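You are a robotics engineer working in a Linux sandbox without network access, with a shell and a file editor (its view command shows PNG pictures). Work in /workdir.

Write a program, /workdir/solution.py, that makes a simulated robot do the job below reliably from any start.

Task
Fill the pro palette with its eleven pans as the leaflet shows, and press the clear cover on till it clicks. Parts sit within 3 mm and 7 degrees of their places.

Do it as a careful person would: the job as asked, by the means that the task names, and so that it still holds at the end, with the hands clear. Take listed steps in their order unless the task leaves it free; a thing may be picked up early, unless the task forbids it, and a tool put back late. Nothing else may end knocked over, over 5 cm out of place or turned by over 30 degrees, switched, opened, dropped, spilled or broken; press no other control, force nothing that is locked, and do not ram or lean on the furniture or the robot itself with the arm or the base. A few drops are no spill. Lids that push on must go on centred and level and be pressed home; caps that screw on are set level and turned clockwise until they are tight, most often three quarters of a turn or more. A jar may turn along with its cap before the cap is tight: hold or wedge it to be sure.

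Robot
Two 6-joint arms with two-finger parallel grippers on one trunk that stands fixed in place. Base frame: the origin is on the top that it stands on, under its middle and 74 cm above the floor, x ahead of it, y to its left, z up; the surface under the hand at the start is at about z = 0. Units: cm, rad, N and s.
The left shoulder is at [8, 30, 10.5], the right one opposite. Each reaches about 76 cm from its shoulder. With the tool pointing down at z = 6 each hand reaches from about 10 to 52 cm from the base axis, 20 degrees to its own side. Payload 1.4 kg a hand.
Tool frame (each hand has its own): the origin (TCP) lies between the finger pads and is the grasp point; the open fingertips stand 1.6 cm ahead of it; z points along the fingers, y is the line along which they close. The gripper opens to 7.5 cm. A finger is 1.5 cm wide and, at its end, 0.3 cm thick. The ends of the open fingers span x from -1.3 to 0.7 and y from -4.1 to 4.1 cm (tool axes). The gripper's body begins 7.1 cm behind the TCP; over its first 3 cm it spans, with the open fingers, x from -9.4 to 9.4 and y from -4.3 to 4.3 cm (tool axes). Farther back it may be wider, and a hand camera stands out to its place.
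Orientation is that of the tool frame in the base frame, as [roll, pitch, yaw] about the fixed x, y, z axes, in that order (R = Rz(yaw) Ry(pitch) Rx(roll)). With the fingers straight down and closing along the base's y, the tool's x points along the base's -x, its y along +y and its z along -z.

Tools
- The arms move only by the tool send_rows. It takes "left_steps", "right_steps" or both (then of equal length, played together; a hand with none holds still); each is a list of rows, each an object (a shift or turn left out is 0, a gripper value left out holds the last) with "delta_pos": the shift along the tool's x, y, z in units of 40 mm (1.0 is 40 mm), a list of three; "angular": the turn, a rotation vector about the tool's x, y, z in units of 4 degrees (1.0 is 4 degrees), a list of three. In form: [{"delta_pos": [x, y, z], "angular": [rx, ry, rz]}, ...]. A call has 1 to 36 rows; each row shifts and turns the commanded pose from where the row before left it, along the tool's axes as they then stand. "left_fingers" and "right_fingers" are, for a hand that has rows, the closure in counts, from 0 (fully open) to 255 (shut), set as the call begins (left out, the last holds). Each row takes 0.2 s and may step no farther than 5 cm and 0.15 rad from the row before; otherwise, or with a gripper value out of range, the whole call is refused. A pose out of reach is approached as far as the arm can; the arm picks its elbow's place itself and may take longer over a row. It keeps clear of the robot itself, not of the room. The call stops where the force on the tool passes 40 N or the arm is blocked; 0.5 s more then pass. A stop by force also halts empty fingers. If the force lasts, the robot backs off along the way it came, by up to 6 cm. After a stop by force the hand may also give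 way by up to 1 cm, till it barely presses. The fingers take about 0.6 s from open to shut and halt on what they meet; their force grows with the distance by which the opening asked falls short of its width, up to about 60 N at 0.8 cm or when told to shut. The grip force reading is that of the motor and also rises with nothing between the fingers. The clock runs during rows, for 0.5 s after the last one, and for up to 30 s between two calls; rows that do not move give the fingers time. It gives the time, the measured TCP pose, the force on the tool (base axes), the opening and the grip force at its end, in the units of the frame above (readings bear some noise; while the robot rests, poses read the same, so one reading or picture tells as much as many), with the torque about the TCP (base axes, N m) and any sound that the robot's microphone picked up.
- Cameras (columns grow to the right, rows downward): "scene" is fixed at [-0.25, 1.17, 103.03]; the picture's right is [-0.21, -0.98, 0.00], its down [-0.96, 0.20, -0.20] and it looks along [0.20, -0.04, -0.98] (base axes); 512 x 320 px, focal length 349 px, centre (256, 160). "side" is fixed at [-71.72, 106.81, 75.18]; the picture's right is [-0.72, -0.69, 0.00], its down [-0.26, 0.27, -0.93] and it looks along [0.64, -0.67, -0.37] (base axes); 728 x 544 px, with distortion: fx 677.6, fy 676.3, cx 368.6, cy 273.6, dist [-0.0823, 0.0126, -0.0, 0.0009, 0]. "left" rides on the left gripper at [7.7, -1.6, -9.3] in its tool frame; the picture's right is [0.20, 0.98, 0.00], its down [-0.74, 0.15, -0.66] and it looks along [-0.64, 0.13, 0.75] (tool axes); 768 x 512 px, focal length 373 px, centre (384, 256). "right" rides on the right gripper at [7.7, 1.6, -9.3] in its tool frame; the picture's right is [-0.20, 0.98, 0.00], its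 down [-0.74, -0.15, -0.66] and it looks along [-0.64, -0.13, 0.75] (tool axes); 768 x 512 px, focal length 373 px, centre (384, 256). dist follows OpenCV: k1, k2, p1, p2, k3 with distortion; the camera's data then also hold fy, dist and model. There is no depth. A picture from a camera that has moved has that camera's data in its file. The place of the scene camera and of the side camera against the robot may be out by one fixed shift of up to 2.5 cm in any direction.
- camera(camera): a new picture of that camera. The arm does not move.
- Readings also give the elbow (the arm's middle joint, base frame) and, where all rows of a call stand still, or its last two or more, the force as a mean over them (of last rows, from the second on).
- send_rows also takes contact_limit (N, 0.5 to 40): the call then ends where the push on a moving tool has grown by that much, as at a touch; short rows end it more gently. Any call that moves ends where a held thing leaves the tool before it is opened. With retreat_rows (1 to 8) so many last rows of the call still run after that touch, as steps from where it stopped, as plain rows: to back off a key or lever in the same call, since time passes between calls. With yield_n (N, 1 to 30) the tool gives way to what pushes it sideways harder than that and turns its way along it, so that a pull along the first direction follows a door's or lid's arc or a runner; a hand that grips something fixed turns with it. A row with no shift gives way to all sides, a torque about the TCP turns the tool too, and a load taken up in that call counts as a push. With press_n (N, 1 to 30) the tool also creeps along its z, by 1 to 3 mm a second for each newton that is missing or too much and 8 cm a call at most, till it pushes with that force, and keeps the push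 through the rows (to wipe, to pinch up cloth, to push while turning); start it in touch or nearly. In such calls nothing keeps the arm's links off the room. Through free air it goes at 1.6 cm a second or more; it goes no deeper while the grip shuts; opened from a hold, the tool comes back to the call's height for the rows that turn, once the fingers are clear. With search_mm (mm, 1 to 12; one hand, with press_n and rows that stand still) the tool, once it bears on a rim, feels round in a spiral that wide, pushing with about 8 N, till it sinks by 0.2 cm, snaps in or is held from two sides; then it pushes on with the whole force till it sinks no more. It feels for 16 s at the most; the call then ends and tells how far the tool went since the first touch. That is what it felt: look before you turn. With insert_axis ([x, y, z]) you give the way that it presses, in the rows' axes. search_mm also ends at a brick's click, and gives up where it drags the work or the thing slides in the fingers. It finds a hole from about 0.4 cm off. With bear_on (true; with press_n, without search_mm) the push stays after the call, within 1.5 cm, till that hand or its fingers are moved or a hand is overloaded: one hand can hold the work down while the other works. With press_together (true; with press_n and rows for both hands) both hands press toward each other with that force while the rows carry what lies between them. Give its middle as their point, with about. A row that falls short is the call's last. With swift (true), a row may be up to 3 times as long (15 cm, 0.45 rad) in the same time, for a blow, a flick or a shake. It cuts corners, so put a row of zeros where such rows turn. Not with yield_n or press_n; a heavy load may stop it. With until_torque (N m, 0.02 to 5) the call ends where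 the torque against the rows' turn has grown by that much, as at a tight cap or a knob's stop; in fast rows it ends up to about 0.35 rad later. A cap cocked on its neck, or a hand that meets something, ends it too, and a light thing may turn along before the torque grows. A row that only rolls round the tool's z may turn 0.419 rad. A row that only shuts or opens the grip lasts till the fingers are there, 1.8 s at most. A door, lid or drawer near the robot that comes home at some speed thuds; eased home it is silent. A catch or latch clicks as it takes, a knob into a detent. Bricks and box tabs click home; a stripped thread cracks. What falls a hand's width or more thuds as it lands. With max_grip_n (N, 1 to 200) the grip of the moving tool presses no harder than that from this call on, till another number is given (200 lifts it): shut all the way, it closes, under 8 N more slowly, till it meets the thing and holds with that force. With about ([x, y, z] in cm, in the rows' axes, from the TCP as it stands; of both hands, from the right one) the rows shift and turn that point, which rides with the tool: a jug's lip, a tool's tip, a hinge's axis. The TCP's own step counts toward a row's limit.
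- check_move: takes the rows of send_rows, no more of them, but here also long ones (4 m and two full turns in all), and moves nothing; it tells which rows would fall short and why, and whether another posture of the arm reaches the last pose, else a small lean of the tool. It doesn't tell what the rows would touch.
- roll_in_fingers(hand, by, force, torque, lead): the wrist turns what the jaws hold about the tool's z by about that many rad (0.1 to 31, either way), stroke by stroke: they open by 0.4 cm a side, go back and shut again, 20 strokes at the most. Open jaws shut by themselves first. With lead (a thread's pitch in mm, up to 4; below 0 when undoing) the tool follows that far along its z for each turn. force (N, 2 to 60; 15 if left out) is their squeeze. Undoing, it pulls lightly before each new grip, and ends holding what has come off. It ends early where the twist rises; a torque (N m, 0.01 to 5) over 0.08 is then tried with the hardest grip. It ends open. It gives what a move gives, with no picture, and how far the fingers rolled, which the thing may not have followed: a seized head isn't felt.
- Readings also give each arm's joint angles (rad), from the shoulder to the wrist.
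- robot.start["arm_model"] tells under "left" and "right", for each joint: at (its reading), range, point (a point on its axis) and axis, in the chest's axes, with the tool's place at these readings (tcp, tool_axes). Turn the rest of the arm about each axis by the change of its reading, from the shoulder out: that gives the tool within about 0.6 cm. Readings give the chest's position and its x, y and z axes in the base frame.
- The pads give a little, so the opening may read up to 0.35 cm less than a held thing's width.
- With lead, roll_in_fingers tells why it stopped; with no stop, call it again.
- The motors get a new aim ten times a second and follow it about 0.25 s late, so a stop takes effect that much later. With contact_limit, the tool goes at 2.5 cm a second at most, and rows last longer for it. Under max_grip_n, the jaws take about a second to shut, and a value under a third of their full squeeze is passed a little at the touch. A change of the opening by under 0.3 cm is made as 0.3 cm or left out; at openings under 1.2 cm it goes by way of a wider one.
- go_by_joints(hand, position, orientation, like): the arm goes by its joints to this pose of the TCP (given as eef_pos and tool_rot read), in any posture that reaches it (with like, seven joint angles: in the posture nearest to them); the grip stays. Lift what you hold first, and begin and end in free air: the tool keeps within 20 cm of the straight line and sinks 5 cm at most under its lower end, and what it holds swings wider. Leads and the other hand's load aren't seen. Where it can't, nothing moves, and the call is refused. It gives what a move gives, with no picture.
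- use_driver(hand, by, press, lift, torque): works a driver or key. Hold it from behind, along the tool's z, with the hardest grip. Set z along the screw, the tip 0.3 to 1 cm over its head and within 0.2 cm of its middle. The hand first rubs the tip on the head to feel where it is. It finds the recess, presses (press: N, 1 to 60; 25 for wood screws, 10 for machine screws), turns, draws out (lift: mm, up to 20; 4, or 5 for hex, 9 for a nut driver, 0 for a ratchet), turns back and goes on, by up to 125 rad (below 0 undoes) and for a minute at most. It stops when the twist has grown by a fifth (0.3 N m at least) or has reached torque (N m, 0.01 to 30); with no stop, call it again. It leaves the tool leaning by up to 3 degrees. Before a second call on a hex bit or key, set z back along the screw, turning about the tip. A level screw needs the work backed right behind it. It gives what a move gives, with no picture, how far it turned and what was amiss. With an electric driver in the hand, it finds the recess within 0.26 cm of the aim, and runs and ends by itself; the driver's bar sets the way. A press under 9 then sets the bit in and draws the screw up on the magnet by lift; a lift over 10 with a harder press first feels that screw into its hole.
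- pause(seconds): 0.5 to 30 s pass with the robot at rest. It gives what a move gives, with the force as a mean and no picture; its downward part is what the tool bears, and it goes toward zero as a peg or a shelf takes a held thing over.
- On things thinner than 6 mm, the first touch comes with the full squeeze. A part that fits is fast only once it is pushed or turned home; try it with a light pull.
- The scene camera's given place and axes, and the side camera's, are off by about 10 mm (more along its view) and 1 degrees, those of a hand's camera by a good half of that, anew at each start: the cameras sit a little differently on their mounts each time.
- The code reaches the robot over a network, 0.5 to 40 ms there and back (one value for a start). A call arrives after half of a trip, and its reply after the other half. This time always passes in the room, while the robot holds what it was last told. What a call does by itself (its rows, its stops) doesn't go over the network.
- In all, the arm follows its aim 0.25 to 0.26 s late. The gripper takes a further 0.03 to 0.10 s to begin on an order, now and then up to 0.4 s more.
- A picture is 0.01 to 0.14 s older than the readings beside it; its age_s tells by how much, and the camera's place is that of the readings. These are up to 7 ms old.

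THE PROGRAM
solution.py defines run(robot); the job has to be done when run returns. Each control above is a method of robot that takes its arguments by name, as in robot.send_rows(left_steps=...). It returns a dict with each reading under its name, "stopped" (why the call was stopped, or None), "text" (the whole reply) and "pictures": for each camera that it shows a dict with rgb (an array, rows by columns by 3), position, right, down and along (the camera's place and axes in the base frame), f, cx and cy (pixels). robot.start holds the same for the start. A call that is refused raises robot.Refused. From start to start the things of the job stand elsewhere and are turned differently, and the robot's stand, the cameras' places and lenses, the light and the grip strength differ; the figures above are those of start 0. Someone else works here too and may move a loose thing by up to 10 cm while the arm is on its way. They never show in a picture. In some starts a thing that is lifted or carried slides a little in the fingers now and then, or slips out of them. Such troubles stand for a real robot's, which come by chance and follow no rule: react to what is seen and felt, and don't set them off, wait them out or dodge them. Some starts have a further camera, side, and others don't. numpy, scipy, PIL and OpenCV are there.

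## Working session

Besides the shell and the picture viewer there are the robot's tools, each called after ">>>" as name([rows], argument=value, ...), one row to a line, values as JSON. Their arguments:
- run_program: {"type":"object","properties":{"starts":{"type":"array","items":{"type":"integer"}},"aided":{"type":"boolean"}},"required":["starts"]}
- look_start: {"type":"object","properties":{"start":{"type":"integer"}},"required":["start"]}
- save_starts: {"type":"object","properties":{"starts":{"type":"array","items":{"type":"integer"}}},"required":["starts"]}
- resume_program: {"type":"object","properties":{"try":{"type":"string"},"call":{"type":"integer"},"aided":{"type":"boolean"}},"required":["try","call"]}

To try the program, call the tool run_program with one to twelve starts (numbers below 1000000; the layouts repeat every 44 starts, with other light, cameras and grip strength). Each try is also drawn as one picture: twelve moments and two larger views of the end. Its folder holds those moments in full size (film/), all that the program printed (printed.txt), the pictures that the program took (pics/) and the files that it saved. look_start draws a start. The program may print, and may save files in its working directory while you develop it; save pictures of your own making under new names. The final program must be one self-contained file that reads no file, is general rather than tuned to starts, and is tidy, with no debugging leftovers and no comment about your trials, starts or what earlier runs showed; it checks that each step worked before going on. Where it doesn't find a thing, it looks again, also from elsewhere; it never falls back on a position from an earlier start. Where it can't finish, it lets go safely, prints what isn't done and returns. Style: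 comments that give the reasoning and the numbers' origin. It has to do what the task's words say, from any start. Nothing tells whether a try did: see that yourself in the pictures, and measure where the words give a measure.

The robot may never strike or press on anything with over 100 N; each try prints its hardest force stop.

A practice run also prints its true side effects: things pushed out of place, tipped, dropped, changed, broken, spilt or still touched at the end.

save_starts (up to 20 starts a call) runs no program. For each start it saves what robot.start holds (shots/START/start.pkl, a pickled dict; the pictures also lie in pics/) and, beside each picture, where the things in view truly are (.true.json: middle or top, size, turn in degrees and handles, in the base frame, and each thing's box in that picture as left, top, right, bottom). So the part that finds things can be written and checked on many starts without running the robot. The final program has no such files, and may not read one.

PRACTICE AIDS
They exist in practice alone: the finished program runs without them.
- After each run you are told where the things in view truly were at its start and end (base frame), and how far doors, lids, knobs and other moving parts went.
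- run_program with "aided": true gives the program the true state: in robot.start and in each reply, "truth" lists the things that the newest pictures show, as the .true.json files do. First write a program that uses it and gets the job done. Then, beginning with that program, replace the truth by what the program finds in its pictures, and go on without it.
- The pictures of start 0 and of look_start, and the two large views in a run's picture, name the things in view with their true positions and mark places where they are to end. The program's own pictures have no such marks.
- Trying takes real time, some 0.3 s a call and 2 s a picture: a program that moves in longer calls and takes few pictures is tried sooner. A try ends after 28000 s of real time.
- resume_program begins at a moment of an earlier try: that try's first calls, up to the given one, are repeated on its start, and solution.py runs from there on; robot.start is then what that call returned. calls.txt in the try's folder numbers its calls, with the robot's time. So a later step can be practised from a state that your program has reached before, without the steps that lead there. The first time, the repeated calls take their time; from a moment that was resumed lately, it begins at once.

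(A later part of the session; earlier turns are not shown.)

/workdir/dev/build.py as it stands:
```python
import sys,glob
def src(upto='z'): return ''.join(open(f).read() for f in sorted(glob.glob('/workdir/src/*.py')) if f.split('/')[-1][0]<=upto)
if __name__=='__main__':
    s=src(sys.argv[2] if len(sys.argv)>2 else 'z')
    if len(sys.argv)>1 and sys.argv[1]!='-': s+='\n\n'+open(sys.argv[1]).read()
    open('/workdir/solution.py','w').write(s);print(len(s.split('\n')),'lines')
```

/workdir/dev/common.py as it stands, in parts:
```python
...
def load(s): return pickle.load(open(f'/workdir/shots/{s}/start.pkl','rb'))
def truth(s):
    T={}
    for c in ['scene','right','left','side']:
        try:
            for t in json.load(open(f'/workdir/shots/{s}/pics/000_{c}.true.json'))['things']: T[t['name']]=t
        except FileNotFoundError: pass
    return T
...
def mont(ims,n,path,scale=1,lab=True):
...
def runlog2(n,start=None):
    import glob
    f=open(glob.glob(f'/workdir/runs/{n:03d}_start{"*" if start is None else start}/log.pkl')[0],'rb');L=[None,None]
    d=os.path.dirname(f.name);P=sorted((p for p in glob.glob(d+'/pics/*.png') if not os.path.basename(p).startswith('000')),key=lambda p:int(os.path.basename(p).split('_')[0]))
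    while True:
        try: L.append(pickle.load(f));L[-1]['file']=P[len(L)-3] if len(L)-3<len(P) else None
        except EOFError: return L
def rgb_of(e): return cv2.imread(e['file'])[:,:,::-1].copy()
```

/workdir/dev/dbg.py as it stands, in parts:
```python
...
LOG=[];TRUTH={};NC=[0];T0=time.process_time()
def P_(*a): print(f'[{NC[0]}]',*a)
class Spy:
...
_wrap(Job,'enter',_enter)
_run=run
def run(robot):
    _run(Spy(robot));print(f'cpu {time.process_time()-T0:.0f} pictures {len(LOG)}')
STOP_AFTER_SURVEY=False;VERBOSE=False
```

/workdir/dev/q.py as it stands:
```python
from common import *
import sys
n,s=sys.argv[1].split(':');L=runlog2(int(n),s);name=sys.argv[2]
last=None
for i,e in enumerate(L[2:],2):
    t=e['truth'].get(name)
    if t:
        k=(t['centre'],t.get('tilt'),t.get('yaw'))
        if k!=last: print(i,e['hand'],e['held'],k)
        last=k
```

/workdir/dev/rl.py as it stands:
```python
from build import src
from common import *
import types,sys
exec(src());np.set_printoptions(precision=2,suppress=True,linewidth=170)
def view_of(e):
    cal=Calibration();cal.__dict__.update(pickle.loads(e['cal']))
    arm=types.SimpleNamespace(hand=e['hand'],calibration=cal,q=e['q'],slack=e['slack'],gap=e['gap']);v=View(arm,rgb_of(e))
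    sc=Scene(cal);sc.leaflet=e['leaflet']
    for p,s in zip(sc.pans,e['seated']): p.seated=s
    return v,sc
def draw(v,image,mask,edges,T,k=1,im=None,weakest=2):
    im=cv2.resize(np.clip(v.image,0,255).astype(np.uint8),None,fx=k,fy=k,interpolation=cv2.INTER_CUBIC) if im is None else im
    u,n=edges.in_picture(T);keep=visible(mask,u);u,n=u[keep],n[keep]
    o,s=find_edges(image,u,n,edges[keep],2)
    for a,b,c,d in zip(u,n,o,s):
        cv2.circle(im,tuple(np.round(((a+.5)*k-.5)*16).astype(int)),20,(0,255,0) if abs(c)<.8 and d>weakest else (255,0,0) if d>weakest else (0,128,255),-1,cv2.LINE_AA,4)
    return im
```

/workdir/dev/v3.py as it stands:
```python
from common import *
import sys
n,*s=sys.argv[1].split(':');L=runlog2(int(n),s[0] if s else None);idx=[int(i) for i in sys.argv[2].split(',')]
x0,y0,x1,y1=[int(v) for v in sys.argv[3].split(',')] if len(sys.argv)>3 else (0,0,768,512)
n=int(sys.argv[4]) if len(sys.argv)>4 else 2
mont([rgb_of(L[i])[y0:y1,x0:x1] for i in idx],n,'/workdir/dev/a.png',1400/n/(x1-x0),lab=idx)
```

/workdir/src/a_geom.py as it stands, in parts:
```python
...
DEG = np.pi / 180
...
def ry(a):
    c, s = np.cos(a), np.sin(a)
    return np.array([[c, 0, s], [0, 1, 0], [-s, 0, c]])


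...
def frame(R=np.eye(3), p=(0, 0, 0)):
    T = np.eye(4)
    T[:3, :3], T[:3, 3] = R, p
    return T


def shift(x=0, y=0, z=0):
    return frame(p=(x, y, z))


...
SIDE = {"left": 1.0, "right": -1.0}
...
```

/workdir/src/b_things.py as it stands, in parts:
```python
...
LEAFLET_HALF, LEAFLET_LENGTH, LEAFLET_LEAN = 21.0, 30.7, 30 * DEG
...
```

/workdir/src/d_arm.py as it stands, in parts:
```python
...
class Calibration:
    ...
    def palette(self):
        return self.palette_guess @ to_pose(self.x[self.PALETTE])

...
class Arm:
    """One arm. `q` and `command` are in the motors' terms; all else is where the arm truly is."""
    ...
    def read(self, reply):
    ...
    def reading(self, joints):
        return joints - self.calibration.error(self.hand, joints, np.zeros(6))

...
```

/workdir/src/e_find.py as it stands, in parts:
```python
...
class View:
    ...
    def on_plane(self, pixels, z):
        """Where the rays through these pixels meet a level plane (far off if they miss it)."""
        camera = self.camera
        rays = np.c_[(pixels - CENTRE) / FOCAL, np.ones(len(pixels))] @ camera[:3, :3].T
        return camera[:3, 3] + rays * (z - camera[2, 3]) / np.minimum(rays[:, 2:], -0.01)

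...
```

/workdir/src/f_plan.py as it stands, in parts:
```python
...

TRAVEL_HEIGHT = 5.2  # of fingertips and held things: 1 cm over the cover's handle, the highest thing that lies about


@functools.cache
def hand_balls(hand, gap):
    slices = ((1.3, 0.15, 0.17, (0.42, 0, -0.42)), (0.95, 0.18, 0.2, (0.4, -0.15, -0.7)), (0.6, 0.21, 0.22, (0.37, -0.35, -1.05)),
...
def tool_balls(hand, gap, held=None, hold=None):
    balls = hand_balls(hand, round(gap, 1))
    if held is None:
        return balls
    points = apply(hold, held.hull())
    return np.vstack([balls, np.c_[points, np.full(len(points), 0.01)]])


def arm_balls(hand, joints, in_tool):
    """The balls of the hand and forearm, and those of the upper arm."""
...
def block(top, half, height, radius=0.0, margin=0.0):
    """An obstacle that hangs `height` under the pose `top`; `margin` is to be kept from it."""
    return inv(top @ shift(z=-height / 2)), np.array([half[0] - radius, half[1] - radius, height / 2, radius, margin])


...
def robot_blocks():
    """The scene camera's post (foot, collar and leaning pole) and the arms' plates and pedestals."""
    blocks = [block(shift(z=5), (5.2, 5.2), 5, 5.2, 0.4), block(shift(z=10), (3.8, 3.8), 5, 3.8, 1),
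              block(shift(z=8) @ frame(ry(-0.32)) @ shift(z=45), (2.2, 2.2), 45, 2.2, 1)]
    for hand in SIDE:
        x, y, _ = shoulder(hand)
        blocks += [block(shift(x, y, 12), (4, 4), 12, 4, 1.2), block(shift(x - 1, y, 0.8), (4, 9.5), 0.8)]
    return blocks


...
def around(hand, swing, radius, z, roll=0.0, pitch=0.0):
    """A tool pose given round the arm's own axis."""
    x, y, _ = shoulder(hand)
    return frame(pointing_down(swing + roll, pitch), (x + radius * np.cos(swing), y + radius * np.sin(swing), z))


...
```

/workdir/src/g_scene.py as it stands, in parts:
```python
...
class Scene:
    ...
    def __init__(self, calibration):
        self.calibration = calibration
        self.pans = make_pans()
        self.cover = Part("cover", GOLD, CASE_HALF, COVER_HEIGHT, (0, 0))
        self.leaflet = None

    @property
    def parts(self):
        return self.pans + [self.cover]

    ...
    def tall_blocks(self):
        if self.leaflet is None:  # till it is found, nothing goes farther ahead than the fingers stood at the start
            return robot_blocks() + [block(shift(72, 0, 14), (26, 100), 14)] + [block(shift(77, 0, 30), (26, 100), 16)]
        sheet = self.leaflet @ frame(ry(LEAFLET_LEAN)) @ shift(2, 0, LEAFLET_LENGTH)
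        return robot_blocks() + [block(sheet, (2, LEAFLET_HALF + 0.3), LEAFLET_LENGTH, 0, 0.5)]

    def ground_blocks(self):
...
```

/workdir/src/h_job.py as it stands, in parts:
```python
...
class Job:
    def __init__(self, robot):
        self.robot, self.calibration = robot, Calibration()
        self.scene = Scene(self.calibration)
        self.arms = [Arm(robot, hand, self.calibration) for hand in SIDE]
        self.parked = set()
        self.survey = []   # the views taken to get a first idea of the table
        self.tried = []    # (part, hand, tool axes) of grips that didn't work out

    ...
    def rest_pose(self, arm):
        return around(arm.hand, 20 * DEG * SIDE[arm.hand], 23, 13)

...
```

View /workdir/dev/a.png

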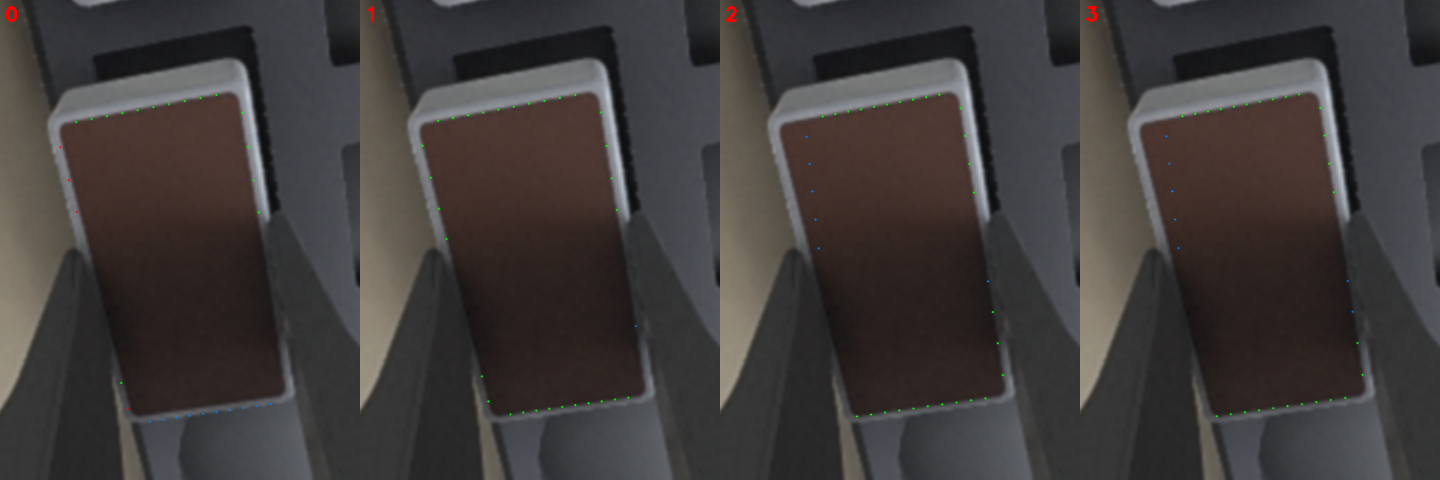

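```bash
cd /workdir; grep -v "^\[[0-9]*\]  *\(trim\|entered\)" runs/016_start27/printed.txt | sed -n 1,62p | cut -c1-200; cd dev;  python q.py 16:27 "contour pan" | head -12
```

```text
[6] look 2 l [29.   6.6 13. ]  - 
[8] look 3 l [13.3  3.4 13. ] pal 0.92/449 s1.5 corr 1.46 3.6 
[10] look 4 l [32.2 29.9  8.7] pal 0.97/499 s2.0 corr 0.27 2.0 
[12] look 5 l [25.4 25.  15.3] pal 1.00/498 s1.3 corr 0.05 0.3 
[14] look 6 l [24.4 11.6 14.9] pal 0.96/519 s2.2 corr 0.10 0.3 
[16] look 7 l [32.  30.2 13.1] pal 0.98/516 s1.4 corr 0.07 0.1 
[18]     send_rows {'right_fingers': 255} stopped in row 2 (right hand): the arm was blocked; the commanded pose is now the measured one the right forearm leant on something, up to 13 N | stops so far
[20] look 8 r [13.7 -5.2 12.9] pal 0.99/519 s1.6 corr 1.14 2.2 
[22] look 9 r [28.9 -6.8 15.4] pal 0.99/520 s1.9 corr 0.33 0.3 
[24] look 10 r [ 24.3 -11.6  13.2] pal 0.96/520 s2.7 corr 0.17 0.5 
[27] look 11 l [23.6 40.2 13. ]  - 
[30] look 12 l [26.  30.1 13. ] pal 0.99/236 s1.9 corr 0.04 0.2 
[32] look 13 l [11.  11.8 12.8]  - 
[35] look 14 l [35.  46.6 15. ]  - 
[37] look 15 l [20.4 44.6 13.1]  - 
[40] look 16 r [ 25.5 -24.8  15.3]  - 
[42] look 17 r [ 11.1 -10.6  13. ]  - 
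[44] look 18 r [ 44.8 -19.9   9.4]  - 
[47] look 19 l [45.  40.1  9.2] pal 0.93/200 s2.6 corr 0.24 0.3 
[50] look 20 l [20.5 44.4 13.1]  - 
[53] look 21 l [40.2  9.7 15.2]  - 
[55]     send_rows {'right_fingers': 255} stopped in row 8 (right hand): the arm was blocked; the commanded pose is now the measured one the right forearm leant on something, up to 35 N | hardest pres
[56]     send_rows {'right_fingers': 255} stopped in row 6 (right hand): the arm was blocked (forearm on something outside); the commanded pose is now the measured one the right forearm leant on somet
[58] look 22 r [ 25.6 -34.7  12.9]  - 
[61] look 23 r [ 10.9 -11.6  13.1]  - 
[64] look 24 r [ 25.2 -34.8  12.8]  - 
[67] look 25 l [20.7 44.1 13.1]  - 
[69] look 26 l [21.  44.1 12.9]  - 
[69] palette [27.99 18.76 -0.02] [26.6, 19.5, 1.8] leaflet [49.9  16.1   0.03] [58.6, 17.4, 13.3] -89.0 cpu 19
[69] high 1.9; cont 2.2; face NONE; oran 2.4; pink 1.7; red  2.3; gree 2.3; purp 2.4; teal 2.0; yell 2.5; blue 1.8; cove 1.0
[69] grip highlighter pan at [42.9 17.3  2. ] tilt 0 left pitch 0 gap 6.8 cost 0.0 direct cpu 19
[71] look 27 l [43.4 16.9  7. ]  - 
[78] look 28 l [13.6  7.3  7.5] pal 0.96/268 s1.7 corr 0.08 0.2 held d 0.09 0.6 depth 0.88 aside 18.96 up 3.34 tilt 0.6 turn 59.1
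[82] grip highlighter pan at [12.7  7.1  1.4] tilt 0 left pitch 0 gap 6.8 cost 0.0 direct cpu 20
[84] look 29 l [12.9  7.   7. ] pal 0.96/246 s1.0 corr 0.03 0.0 
[91] look 30 l [32.5 12.2  7.6] pal 0.97/285 s1.3 corr 0.03 0.1 held d 0.09 1.2 depth 0.78 aside 0.64 up 3.35 tilt 0.9 turn 0.3
[93] look 31 l [32.1 11.8  5.1] pal 0.99/258 s1.2 corr 0.01 0.0 held d 0.00 0.5 depth 0.78 aside 0.57 up 0.92 tilt 1.0 turn 0.6
[107] look 32 l [32.5 11.8  6.8] pal 0.86/307 s0.9 corr 0.03 0.0 
[107]    home highlighter pan True 0.10 -0.13 1.1 0.6
[107] grip contour pan at [43.1 26.2  2. ] tilt 0 left pitch 0 gap 6.8 cost 0.0 direct cpu 20
[109] look 33 l [43.7 26.   6.9]  - 
Setback: the fingers didn't get down beside the contour pan
[114] grip contour pan at [43.1 25.8  2. ] tilt 0 left pitch 0 gap 4.4 cost 0.0 direct cpu 21
[116] look 34 l [43.7 25.6  6.6] pal 0.94/319 s2.6 corr 0.09 0.2 
Setback: the fingers missed the contour pan
[122] grip contour pan at [43.  25.8  2. ] tilt 0 left pitch 0 gap 4.4 cost 0.0 direct cpu 21
[125] look 35 l [43.7 25.5  6.6] pal 0.89/109 s2.7 corr 0.14 0.2 
[127] look 36 l [38.6 38.3 14.8] pal 0.98/108 s4.1 corr 0.20 0.5 
[129] look 37 l [31.6 23.2 13.1] pal 0.94/225 s2.5 corr 0.06 0.1 
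Setback: the contour pan can't be gripped where it lies
Setback: the contour pan can't be gripped where it lies
Setback: the contour pan can't be gripped where it lies
Setback: the contour pan can't be gripped where it lies
Setback: the contour pan can't be gripped where it lies
Setback: the contour pan can't be gripped where it lies
[131] look 38 l [23.9 20.2 13.1] pal 0.95/486 s1.8 corr 0.03 0.1 
[133] look 39 l [31.6 23.4 13. ] pal 0.99/411 s2.1 corr 0.05 0.1 
[136] look 40 l [23.9 39.9 15. ]  - 
[136] grip face powder pan at [ 7.8 47.   1.1] tilt 0 left pitch 0 gap 6.8 cost 0.0 direct cpu 25
[138] look 41 l [ 8.4 47.   6.6]  - 
[145] look 42 l [31.4 24.6  7.6] pal 0.99/315 s2.6 corr 0.08 0.2 held d 0.13 0.4 depth 0.50 aside 0.46 up 3.12 tilt 1.0 turn 0.0
[147] look 43 l [31.8 25.1  5.6] pal 0.99/258 s1.9 corr 0.10 0.2 held d 0.01 0.0 depth 0.51 aside 0.71 up 1.08 tilt 1.4 turn 0.0
2 left None ([41.4, 27.0, 1.5], 0, -90.0)
35 left None ([41.9, 26.9, 2.2], 90, -91.0)
```

```bash
cd /workdir; grep "leant\|blocked" runs/016_start*/printed.txt | cut -c1-420; sed -n '15,20p;53,58p;107,116p' runs/016_start27/calls.txt; ls runs/016_start27 runs/016_start27/film; cd dev; python v3.py 16:27 27,33,34,35
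```

```text
runs/016_start27/printed.txt:[18]     send_rows {'right_fingers': 255} stopped in row 2 (right hand): the arm was blocked; the commanded pose is now the measured one the right forearm leant on something, up to 13 N | stops so far: 1 | stopped in row 2 (right hand): the arm was blocked; the commanded pose is now the measured one
runs/016_start27/printed.txt:[55]     send_rows {'right_fingers': 255} stopped in row 8 (right hand): the arm was blocked; the commanded pose is now the measured one the right forearm leant on something, up to 35 N | hardest press of base, trunk or arm so far: 31 N | stops so far: 2 | stopped in row 8 (right hand): the arm was blocked; the commanded pose is now the measured one
runs/016_start27/printed.txt:[56]     send_rows {'right_fingers': 255} stopped in row 6 (right hand): the arm was blocked (forearm on something outside); the commanded pose is now the measured one the right forearm leant on something, up to 43 N | hardest press of base, trunk or arm so far: 40 N | stops so far: 3 | stopped in row 6 (right hand): the arm was blocked (forearm on something outside); the commanded pose i
15 37.6 s send_rows
16 37.6 s camera
17 41.9 s send_rows
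18 42.8 s send_rows
19 47.4 s send_rows
20 47.4 s camera
53 154.9 s camera
54 159.4 s send_rows
55 161.4 s send_rows
56 163.1 s send_rows
57 167.3 s send_rows
58 167.3 s camera
107 276.1 s camera
108 279.0 s send_rows
109 279.0 s camera
110 281.1 s send_rows
111 283.4 s send_rows
112 285.4 s send_rows
113 286.5 s send_rows
114 289.0 s send_rows
115 294.1 s send_rows
116 294.2 s camera
runs/016_start27:
calls.txt
film
film.png
log.pkl
pics
printed.txt
solution.py

runs/016_start27/film:
00_0s.png
01_33s.png
02_70s.png
03_118s.png
04_163s.png
05_217s.png
06_272s.png
07_345s.png
08_431s.png
09_603s.png
10_748s.png
11_889s.png
```

View /workdir/dev/a.png

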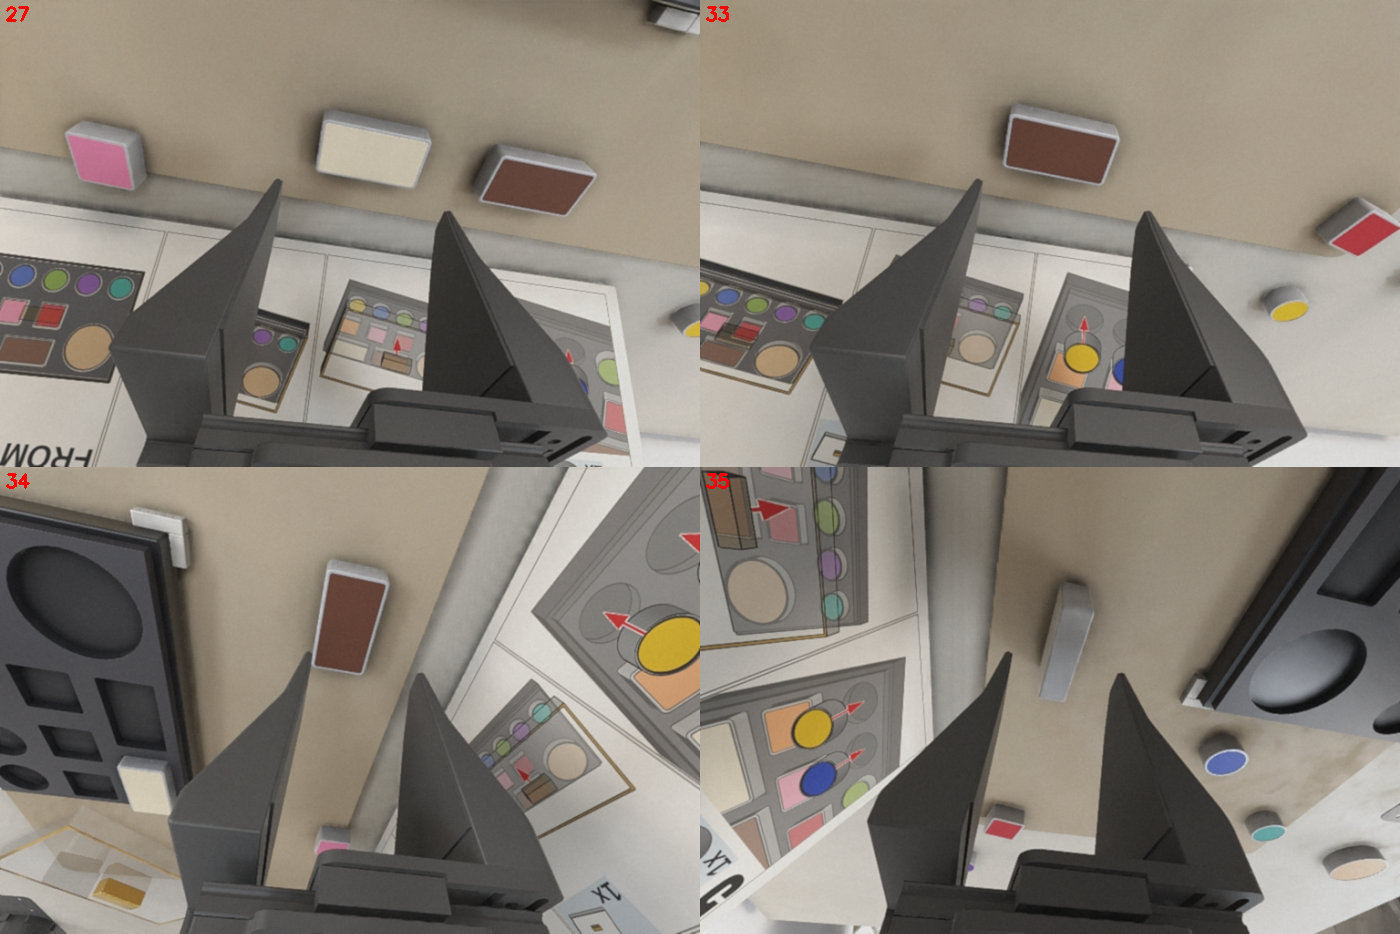

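```bash
cd /workdir; head -8 runs/016_start27/calls.txt; for s in 0 7 18 23 41; do head -5 runs/016_start$s/calls.txt | tr '\n' ';'; echo; done; cd dev; python - <<'E'
from rl import *
s=load(27)
for h in SIDE: print(h,s[h+'_eef_pos'],s[h+'_tool_rot'],s[h+'_joint angles'])
print(s['text'][:1500])
L=runlog2(16,27)
for i in (7,8,21,22): print(i,L[i]['hand'],L[i]['q'])
E
```

```text
1 1.2 s go_by_joints
2 3.8 s send_rows
3 4.6 s go_by_joints
4 12.3 s send_rows
5 13.1 s send_rows
6 13.1 s camera
7 20.6 s send_rows
8 20.6 s camera
1 1.4 s go_by_joints;2 3.9 s send_rows;3 4.7 s go_by_joints;4 9.4 s send_rows;5 9.4 s camera;
1 1.4 s go_by_joints;2 3.9 s send_rows;3 4.7 s go_by_joints;4 11.8 s send_rows;5 11.9 s camera;
1 1.3 s go_by_joints;2 3.8 s send_rows;3 4.5 s go_by_joints;4 11.7 s send_rows;5 11.7 s camera;
1 1.3 s go_by_joints;2 3.8 s send_rows;3 4.5 s go_by_joints;4 11.7 s send_rows;5 11.7 s camera;
1 1.3 s go_by_joints;2 3.9 s send_rows;3 4.7 s go_by_joints;4 11.8 s send_rows;5 11.9 s camera;
left [18.57, 62.86, 10.96] [-3.138, -0.012, -3.124] [-1.091, 0.391, 0.0, 1.419, 1.34, 1.58, -1.073]
right [39.84, -29.56, 12.2] [3.135, -0.02, 3.136] [0.007, 0.454, 0.0, 1.283, 1.426, 1.562, 0.012]
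clock: 0.0
left_eef_pos: [18.57, 62.86, 10.96]
left_tool_rot: [-3.138, -0.012, -3.124]
left_ft_force: [0.4, 0.3, -0.4]
left_torque: [0.01, 0.0, 0.0]
left_finger_gap: 7.5
left_grip_force: 0.1
left_joint angles: [-1.091, 0.391, 0.0, 1.419, 1.34, 1.58, -1.073]
left_elbow: [11.59, 40.71, 34.9]
right_eef_pos: [39.84, -29.56, 12.2]
right_tool_rot: [3.135, -0.02, 3.136]
right_ft_force: [0.6, 0.0, -1.2]
right_torque: [-0.03, -0.01, -0.02]
right_finger_gap: 7.5
right_grip_force: 0.1
right_joint angles: [0.007, 0.454, 0.0, 1.283, 1.426, 1.562, 0.012]
right_elbow: [19.6, -29.89, 34.18]
chest position: [0.0, -0.01, 10.49]
chest axes: [[1.0, 0.0, 0.0], [0.0, 1.0, 0.0], [0.0, 0.0, 1.0]]
7 left [ 0.11  0.07  1.73  1.41  1.58 -0.8 ]
8 right [1.2  0.06 1.74 1.34 1.58 0.76]
21 left [ 0.51  0.45  1.15  1.36  1.56 -0.04]
22 right [-0.42 -0.28  2.03  1.38  1.56  1.5 ]
```

View /workdir/runs/016_start27/film/04_163s.png

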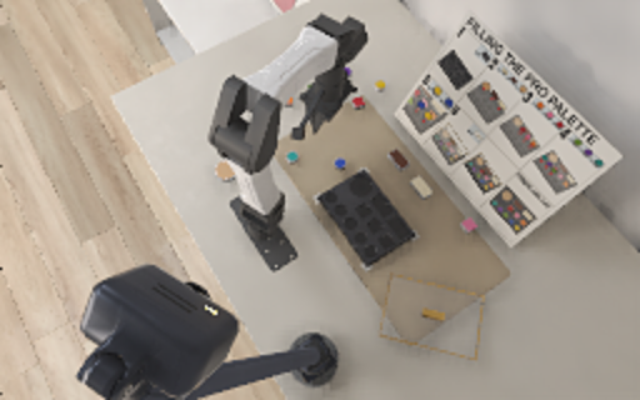

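```bash
cd /workdir/dev; python - <<'E'
from common import *
s=load(27);print(s['pictures'].keys())
L=runlog2(16,27)
mont([cv2.resize(s['pictures'][c]['rgb'],(768,512)) for c in s['pictures']]+[rgb_of(L[18]),rgb_of(L[22])],2,'a.png',0.9)
E
```

```text
dict_keys(['scene', 'right', 'left', 'side'])
```

View /workdir/dev/a.png

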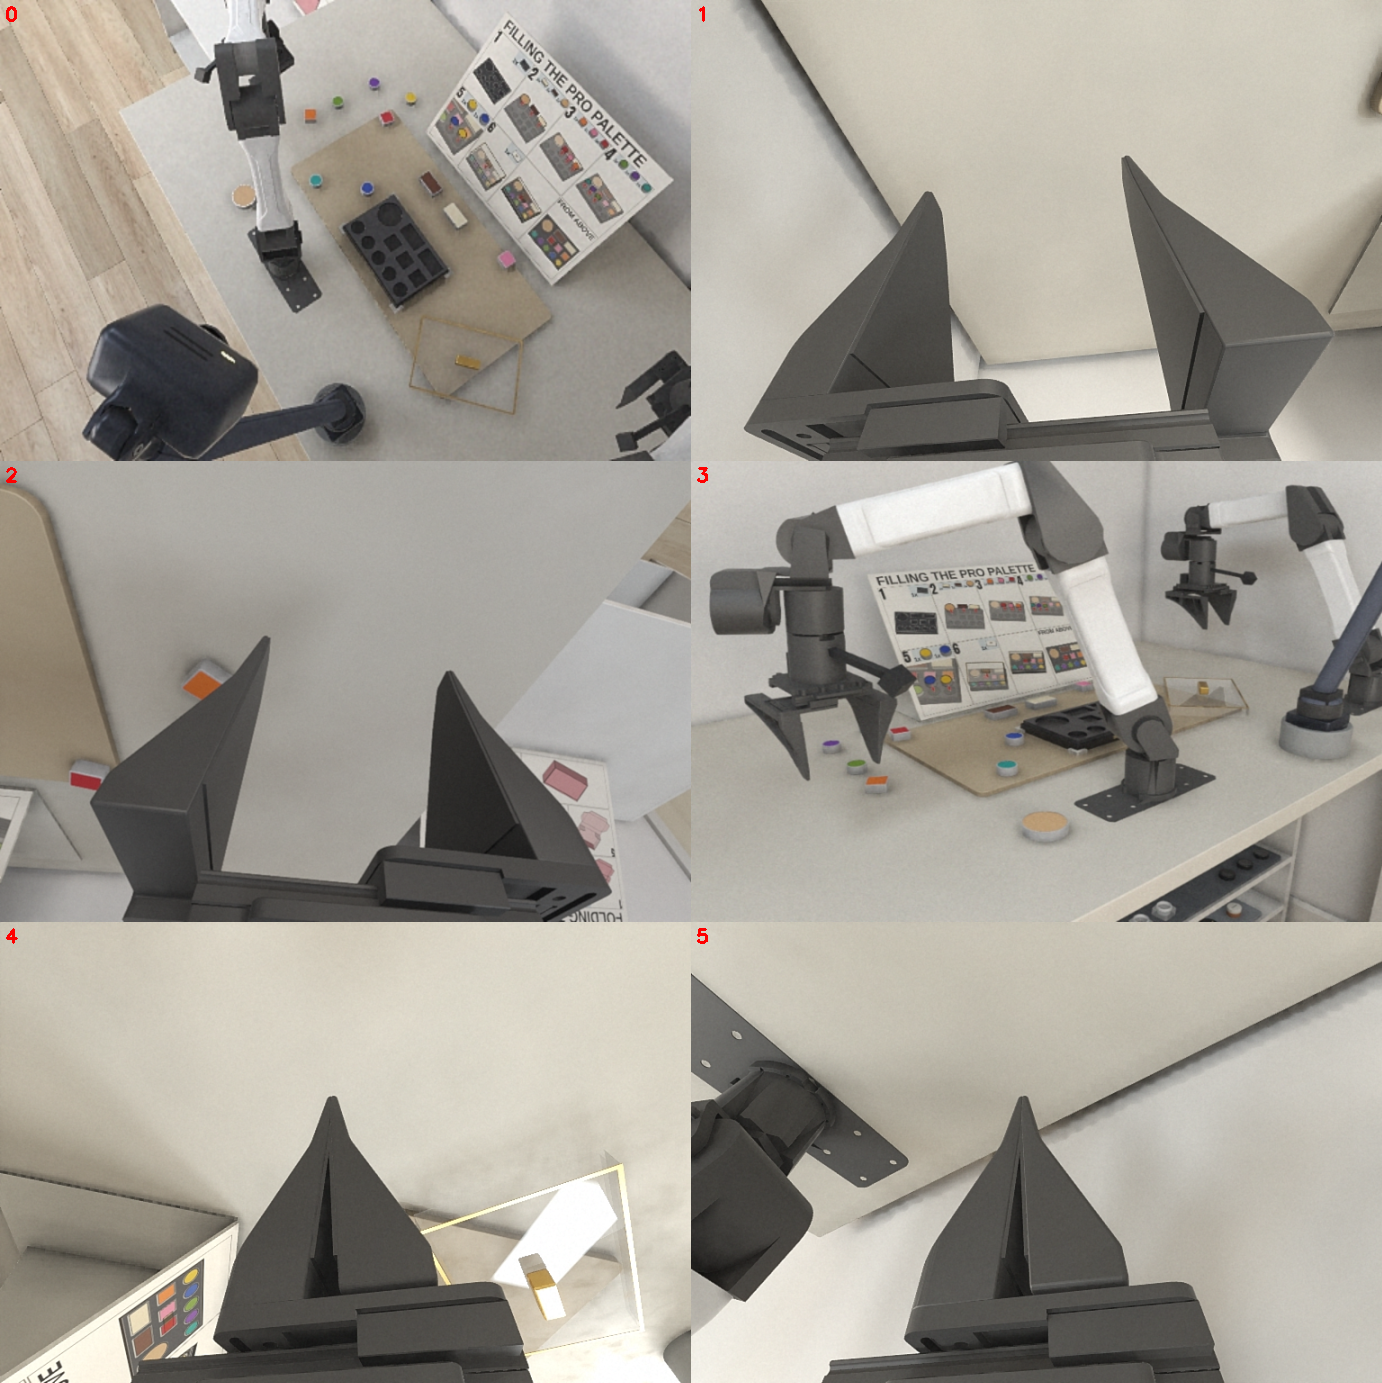

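```bash
cd /workdir/dev; python - <<'E'
from rl import *
L=runlog2(16,27)
v,sc=view_of(L[22])
k=1/0.9
print(v.on_plane(np.array([[(1080-691)*k,(1118-922)*k],[(1380-691)*k,(970-922)*k],[(900-691)*k,(1208-922)*k]]),0))
rows=[]
for s in range(44):
    T=truth(s);st=load(s);p=T['pro palette']['centre']
    P=np.array([t['centre'] for n,t in T.items() if n.endswith(' pan') or n=='palette cover'])
    print(s,p[:2],len(P),'y',P[:,1].min(),P[:,1].max(),'rel',(P[:,1].min()-p[1]).round(1),(P[:,1].max()-p[1]).round(1),'x',P[:,0].min(),P[:,0].max(),'start',np.round(st['left_eef_pos'][:2]),np.round(st['right_eef_pos'][:2]))
E
```

```text
[[ 24.13 -44.54   0.  ]
 [ 44.79 -44.75   0.  ]
 [  2.44 -44.45   0.  ]]
0 [26.6, -20.5] 12 y -45.2 16.5 rel -24.7 37.0 x 15.5 55.7 start [40. 29.] [ 40. -29.]
1 [26.6, -10.5] 12 y -38.6 25.7 rel -28.1 36.2 x 20.8 44.7 start [40. 29.] [ 40. -30.]
2 [26.6, -15.5] 12 y -44.0 23.2 rel -28.5 38.7 x 9.1 46.5 start [40. 30.] [ 40. -29.]
3 [26.6, -20.5] 12 y -43.5 15.6 rel -23.0 36.1 x 2.2 43.3 start [40. 29.] [ 40. -30.]
4 [26.6, -15.5] 12 y -43.0 18.7 rel -27.5 34.2 x 2.2 49.8 start [40. 29.] [ 40. -29.]
5 [26.6, -10.5] 12 y -33.4 27.9 rel -22.9 38.4 x 3.1 55.7 start [40. 30.] [ 40. -30.]
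6 [21.6, -15.5] 12 y -44.1 21.3 rel -28.6 36.8 x 0.5 45.9 start [40. 29.] [ 40. -29.]
7 [26.6, -20.5] 12 y -45.2 16.1 rel -24.7 36.6 x 9.9 50.5 start [40. 29.] [ 40. -30.]
8 [26.6, -20.5] 12 y -48.0 14.6 rel -27.5 35.1 x 8.2 44.8 start [40. 29.] [ 40. -30.]
9 [21.6, -5.5] 12 y -25.9 30.8 rel -20.4 36.3 x 4.0 36.2 start [40. 29.] [ 40. -29.]
10 [26.6, -10.5] 12 y -31.6 22.4 rel -21.1 32.9 x 9.0 43.0 start [40. 29.] [ 40. -30.]
11 [26.6, -20.5] 12 y -44.0 13.2 rel -23.5 33.7 x 12.3 46.6 start [40. 29.] [ 40. -29.]
12 [26.6, -20.5] 12 y -45.4 15.8 rel -24.9 36.3 x 8.2 46.4 start [40. 29.] [ 40. -29.]
13 [26.6, -20.5] 12 y -40.5 14.5 rel -20.0 35.0 x 16.9 51.6 start [40. 29.] [ 40. -29.]
14 [26.6, -15.5] 12 y -38.9 21.2 rel -23.4 36.7 x 8.1 49.7 start [40. 29.] [ 40. -29.]
15 [26.6, -20.5] 12 y -42.8 14.3 rel -22.3 34.8 x 11.0 49.2 start [40. 29.] [ 40. -29.]
16 [26.6, -10.5] 12 y -34.6 25.0 rel -24.1 35.5 x 10.4 47.4 start [40. 29.] [ 40. -29.]
17 [26.6, -20.5] 12 y -46.5 14.0 rel -26.0 34.5 x 9.7 43.6 start [40. 29.] [ 40. -29.]
18 [26.6, -20.5] 12 y -48.4 15.9 rel -27.9 36.4 x 10.9 55.0 start [40. 29.] [ 40. -29.]
19 [26.6, -10.5] 12 y -33.0 26.7 rel -22.5 37.2 x 11.4 52.5 start [40. 29.] [ 40. -30.]
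20 [26.6, -20.5] 12 y -44.9 18.8 rel -24.4 39.3 x 13.8 51.8 start [40. 29.] [ 40. -29.]
21 [26.6, -20.5] 12 y -43.7 18.5 rel -23.2 39.0 x 13.1 44.3 start [40. 29.] [ 40. -30.]
22 [26.6, -10.5] 12 y -38.7 25.1 rel -28.2 35.6 x 9.5 42.4 start [40. 29.] [ 40. -29.]
23 [26.6, -20.5] 12 y -45.6 17.1 rel -25.1 37.6 x 17.9 56.9 start [40. 29.] [ 40. -30.]
24 [26.6, -20.5] 12 y -41.1 13.2 rel -20.6 33.7 x 1.6 42.6 start [40. 29.] [ 40. -29.]
25 [26.6, -20.5] 12 y -47.1 16.1 rel -26.6 36.6 x 17.7 50.8 start [40. 29.] [ 40. -30.]
26 [21.6, -5.5] 12 y -31.8 30.9 rel -26.3 36.4 x 10.3 41.6 start [40. 29.] [ 40. -30.]Traceback (most recent call last):
  File "<stdin>", line 8, in <module>
KeyError: 'pro palette'
```

```bash
cd /workdir/dev; python - <<'E'
from rl import *
for s in range(27,44):
    T=truth(s);st=load(s);p=T.get('pro palette',{'centre':[np.nan]*3})['centre']
    P=np.array([t['centre'] for n,t in T.items() if n.endswith(' pan') or n=='palette cover'])
    print(s,p[:2],len(P),'y',P[:,1].min(),P[:,1].max(),'rel',(P[:,1].min()-p[1]).round(1),(P[:,1].max()-p[1]).round(1),'x',P[:,0].min(),P[:,0].max(),'start',np.round(st['left_eef_pos'][:2]),np.round(st['right_eef_pos'][:2]))
ims=[load(s)['pictures']['scene']['rgb'] for s in range(44)]
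mont(ims,6,'a.png',0.55)
E
```

```text
27 [nan, nan] 12 y -6.0 56.0 rel nan nan x 6.1 50.7 start [19. 63.] [ 40. -30.]
28 [26.6, -20.5] 12 y -44.9 16.2 rel -24.4 36.7 x 12.4 44.6 start [40. 29.] [ 40. -29.]
29 [26.6, -20.5] 12 y -45.1 15.9 rel -24.6 36.4 x 7.8 43.4 start [40. 29.] [ 40. -29.]
30 [21.6, -15.5] 12 y -38.6 21.9 rel -23.1 37.4 x 6.6 48.3 start [40. 29.] [ 40. -29.]
31 [26.6, -20.5] 12 y -48.9 17.9 rel -28.4 38.4 x 19.8 44.8 start [40. 29.] [ 40. -29.]
32 [26.6, -0.5] 12 y -26.6 37.2 rel -26.1 37.7 x 1.7 44.0 start [40. 29.] [ 40. -30.]
33 [26.6, -10.5] 12 y -33.3 22.8 rel -22.8 33.3 x 5.6 49.2 start [40. 29.] [ 40. -29.]
34 [26.6, -10.5] 12 y -31.4 26.5 rel -20.9 37.0 x 13.9 58.0 start [40. 29.] [ 40. -29.]
35 [26.6, -10.5] 12 y -37.2 28.8 rel -26.7 39.3 x 10.4 42.6 start [40. 29.] [ 40. -29.]
36 [26.6, -20.5] 12 y -39.7 17.7 rel -19.2 38.2 x 9.7 47.8 start [40. 29.] [ 40. -30.]
37 [26.6, -20.5] 12 y -47.9 17.7 rel -27.4 38.2 x 1.2 43.5 start [40. 29.] [ 40. -29.]
38 [21.6, -10.5] 12 y -33.0 24.7 rel -22.5 35.2 x 3.3 47.7 start [40. 29.] [ 40. -29.]
39 [26.6, -0.5] 12 y -30.5 35.2 rel -30.0 35.7 x 16.8 44.2 start [40. 29.] [ 40. -29.]
40 [26.6, -5.5] 12 y -30.8 29.0 rel -25.3 34.5 x 1.3 41.4 start [40. 29.] [ 40. -30.]
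41 [26.6, -10.5] 12 y -40.5 23.7 rel -30.0 34.2 x 7.7 56.2 start [40. 29.] [ 40. -30.]
42 [26.6, -15.5] 12 y -37.0 17.9 rel -21.5 33.4 x 14.8 46.6 start [40. 30.] [ 40. -29.]
43 [26.6, -20.5] 12 y -46.1 13.6 rel -25.6 34.1 x 7.7 44.1 start [40. 29.] [ 40. -29.]
```

View /workdir/dev/a.png

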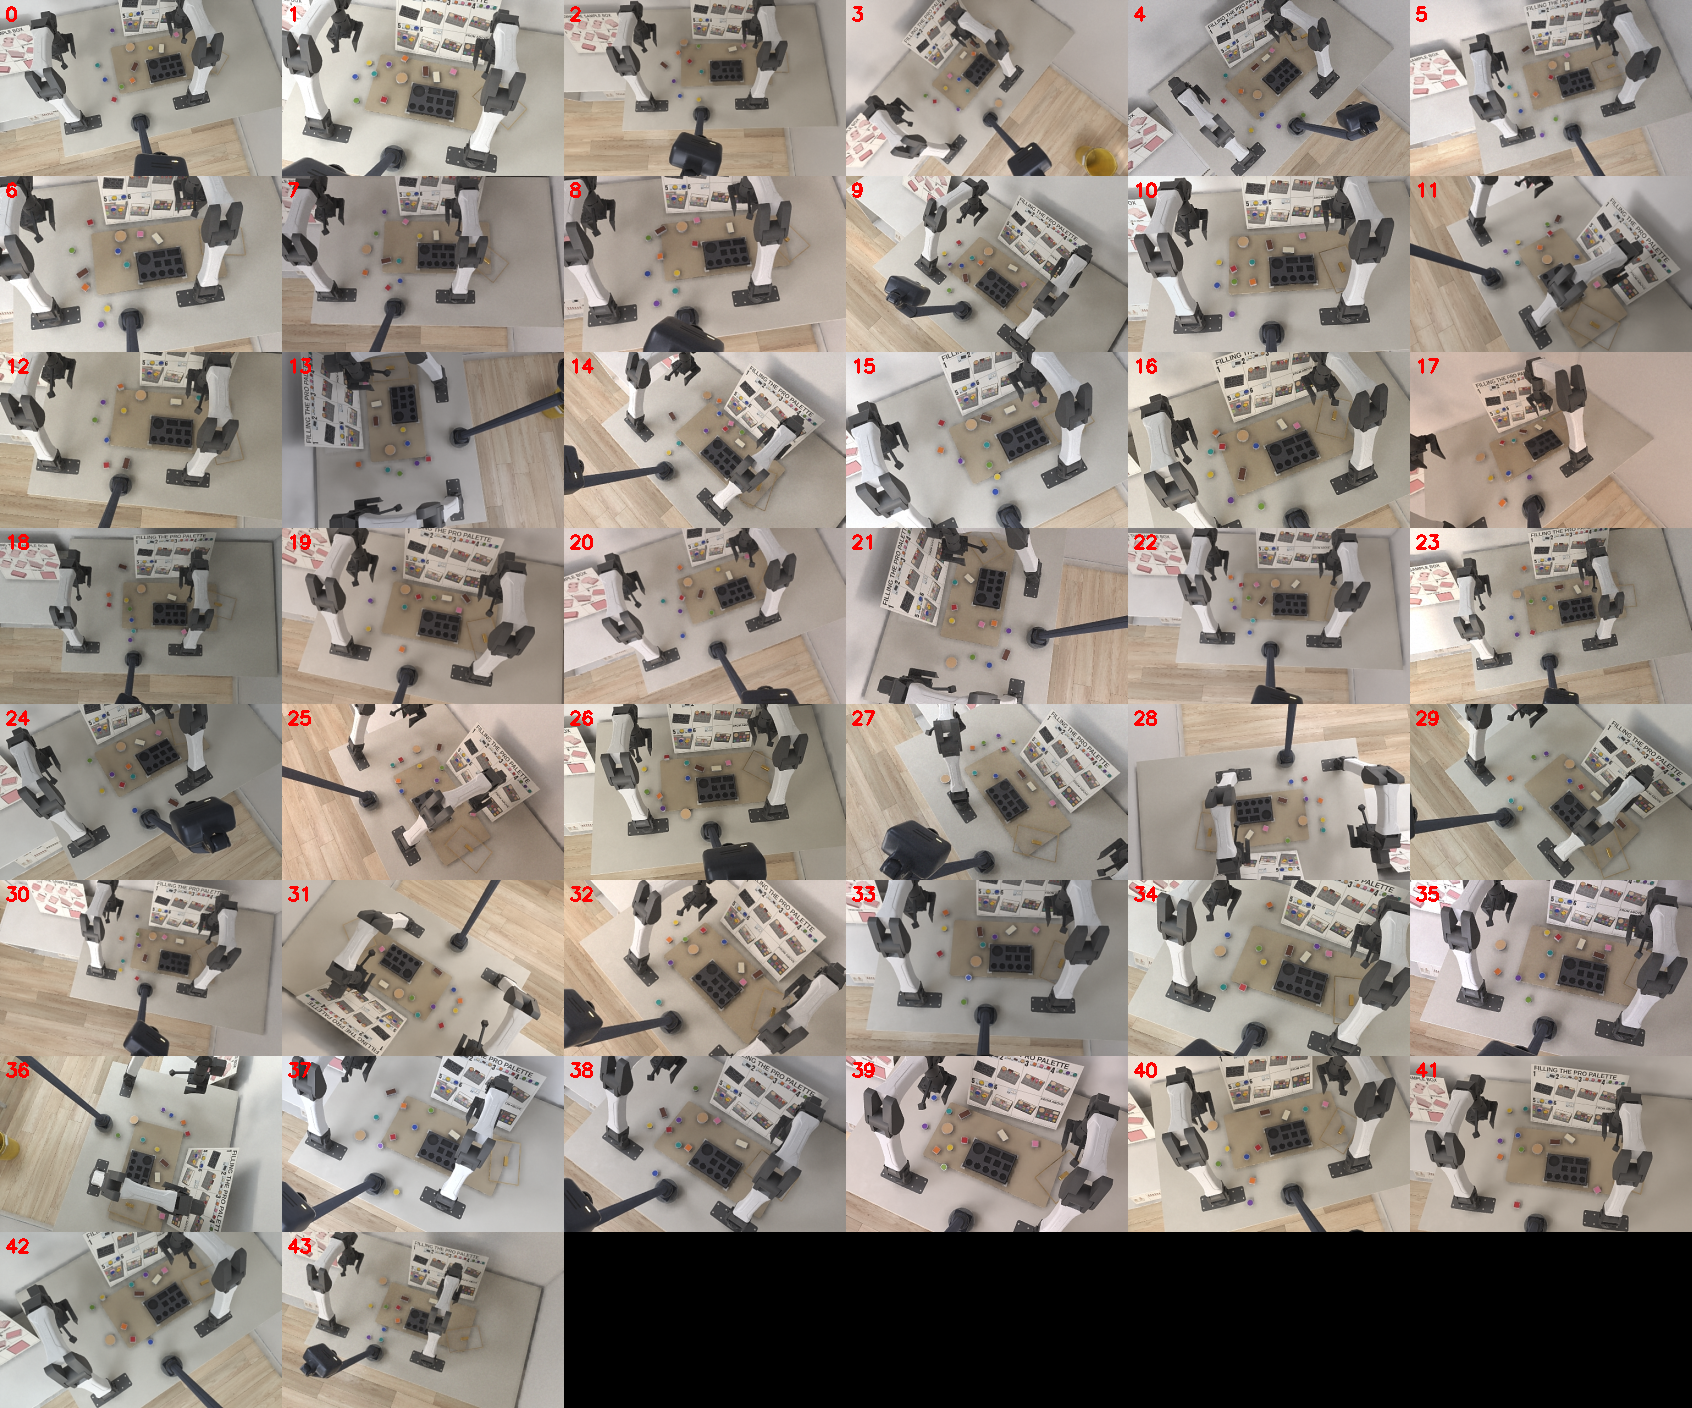

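```bash
cd /workdir && python - <<'E'
import re
def sub(f,a,b):
    s=open(f).read();assert s.count(a)==1,(f,a,s.count(a));open(f,'w').write(s.replace(a,b))
g='src/g_scene.py';h='src/h_job.py'
sub(g,'''        self.leaflet = None

''','''        self.leaflet = None
        # A wall may stand right beside an arm's plate. This much (cm to each side) is known to be free.
        self.free = {hand: PLATE_EDGE for hand in SIDE}

''')
sub(g,'''        if self.leaflet is None:  # till it is found, nothing goes farther ahead than the fingers stood at the start
            return robot_blocks() + [block(shift(72, 0, 14), (26, 100), 14)] + [block(shift(77, 0, 30), (26, 100), 16)]
        sheet = self.leaflet @ frame(ry(LEAFLET_LEAN)) @ shift(2, 0, LEAFLET_LENGTH)
        return robot_blocks() + [block(sheet, (2, LEAFLET_HALF + 0.3), LEAFLET_LENGTH, 0, 0.5)]
''','''        blocks = robot_blocks()
        for hand, s in SIDE.items():
            free = max(self.free[hand], s * self.calibration.palette[1, 3] + WORK_HALF if self.has_palette else 0)
            blocks.append(block(shift(0, s * (free + 50), 100), (150, 50), 150))
        if self.leaflet is None:  # till it is found, nothing goes farther ahead than the fingers stood at the start
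            return blocks + [block(shift(72, 0, 14), (26, 100), 14), block(shift(77, 0, 30), (26, 100), 16)]
        sheet = self.leaflet @ frame(ry(LEAFLET_LEAN)) @ shift(2, 0, LEAFLET_LENGTH)
        return blocks + [block(sheet, (2, LEAFLET_HALF + 0.3), LEAFLET_LENGTH, 0, 0.5)]
''')
sub('src/f_plan.py','''lies about

''','''lies about
PLATE_EDGE = 39.5    # how far the arms' plates reach to each side
WORK_HALF = 60       # the table is free for this far to each side of the palette

''')
sub('src/f_plan.py','(4, 9.5), 0.8)]','(4, PLATE_EDGE - abs(y)), 0.8)]')
sub(h,'around(arm.hand, 20 * DEG * SIDE[arm.hand], 23, 13)','around(arm.hand, 0, 23, 13)')
sub(h,'''        self.parked = set()
''','''        for arm in self.arms:  # where an arm stands there is no wall
            balls = np.vstack(arm_balls(arm.hand, arm.joints, tool_balls(arm.hand, arm.gap)))
            self.scene.free[arm.hand] = max(PLATE_EDGE, np.max(SIDE[arm.hand] * balls[:, 1] + balls[:, 3]) + 1)
        self.parked = set()
''')
d='dev/dbg.py'
sub(d,"def P_(*a): print(f'[{NC[0]}]',*a)","""DF=open('dbg.txt','a');OUT=[];_print=print
def P_(*a): _print(f'[{NC[0]}]',*a,file=DF,flush=True)
def print(*a): P_('!!',*a);OUT.append(f'[{NC[0]}] '+' '.join(map(str,a)))""")
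sub(d,"""    _run(Spy(robot));print(f'cpu {time.process_time()-T0:.0f} pictures {len(LOG)}')""","""    try: _run(Spy(robot))
    finally: print(f'cpu {time.process_time()-T0:.0f} pictures {len(LOG)}');_print('\\n'.join(o[:110] for o in (OUT if len(OUT)<7 else OUT[:4]+OUT[-2:])))""")
sub(d,"_run=run","""def _follow(s,path,free=True,settle=3,_f=Arm.follow,**k):
    q0=s.q;_f(s,path,free,settle,**k)
    pickle.dump(dict(call=NC[0],hand=s.hand,q0=q0,q=s.q,command=s.command,goal=s.reading(path[-1]),path=np.array(path[-4:]),free=free,lag=s.lag.copy(),held=s.held is not None,slack=s.slack),open('lag.pkl','ab'))
Arm.follow=_follow
_run=run""")
sub(d,"STOP_AFTER_SURVEY=False","STOP_AFTER_SURVEY=True")
E
cd dev; python build.py dbg.py
```

```text
1807 lines
```

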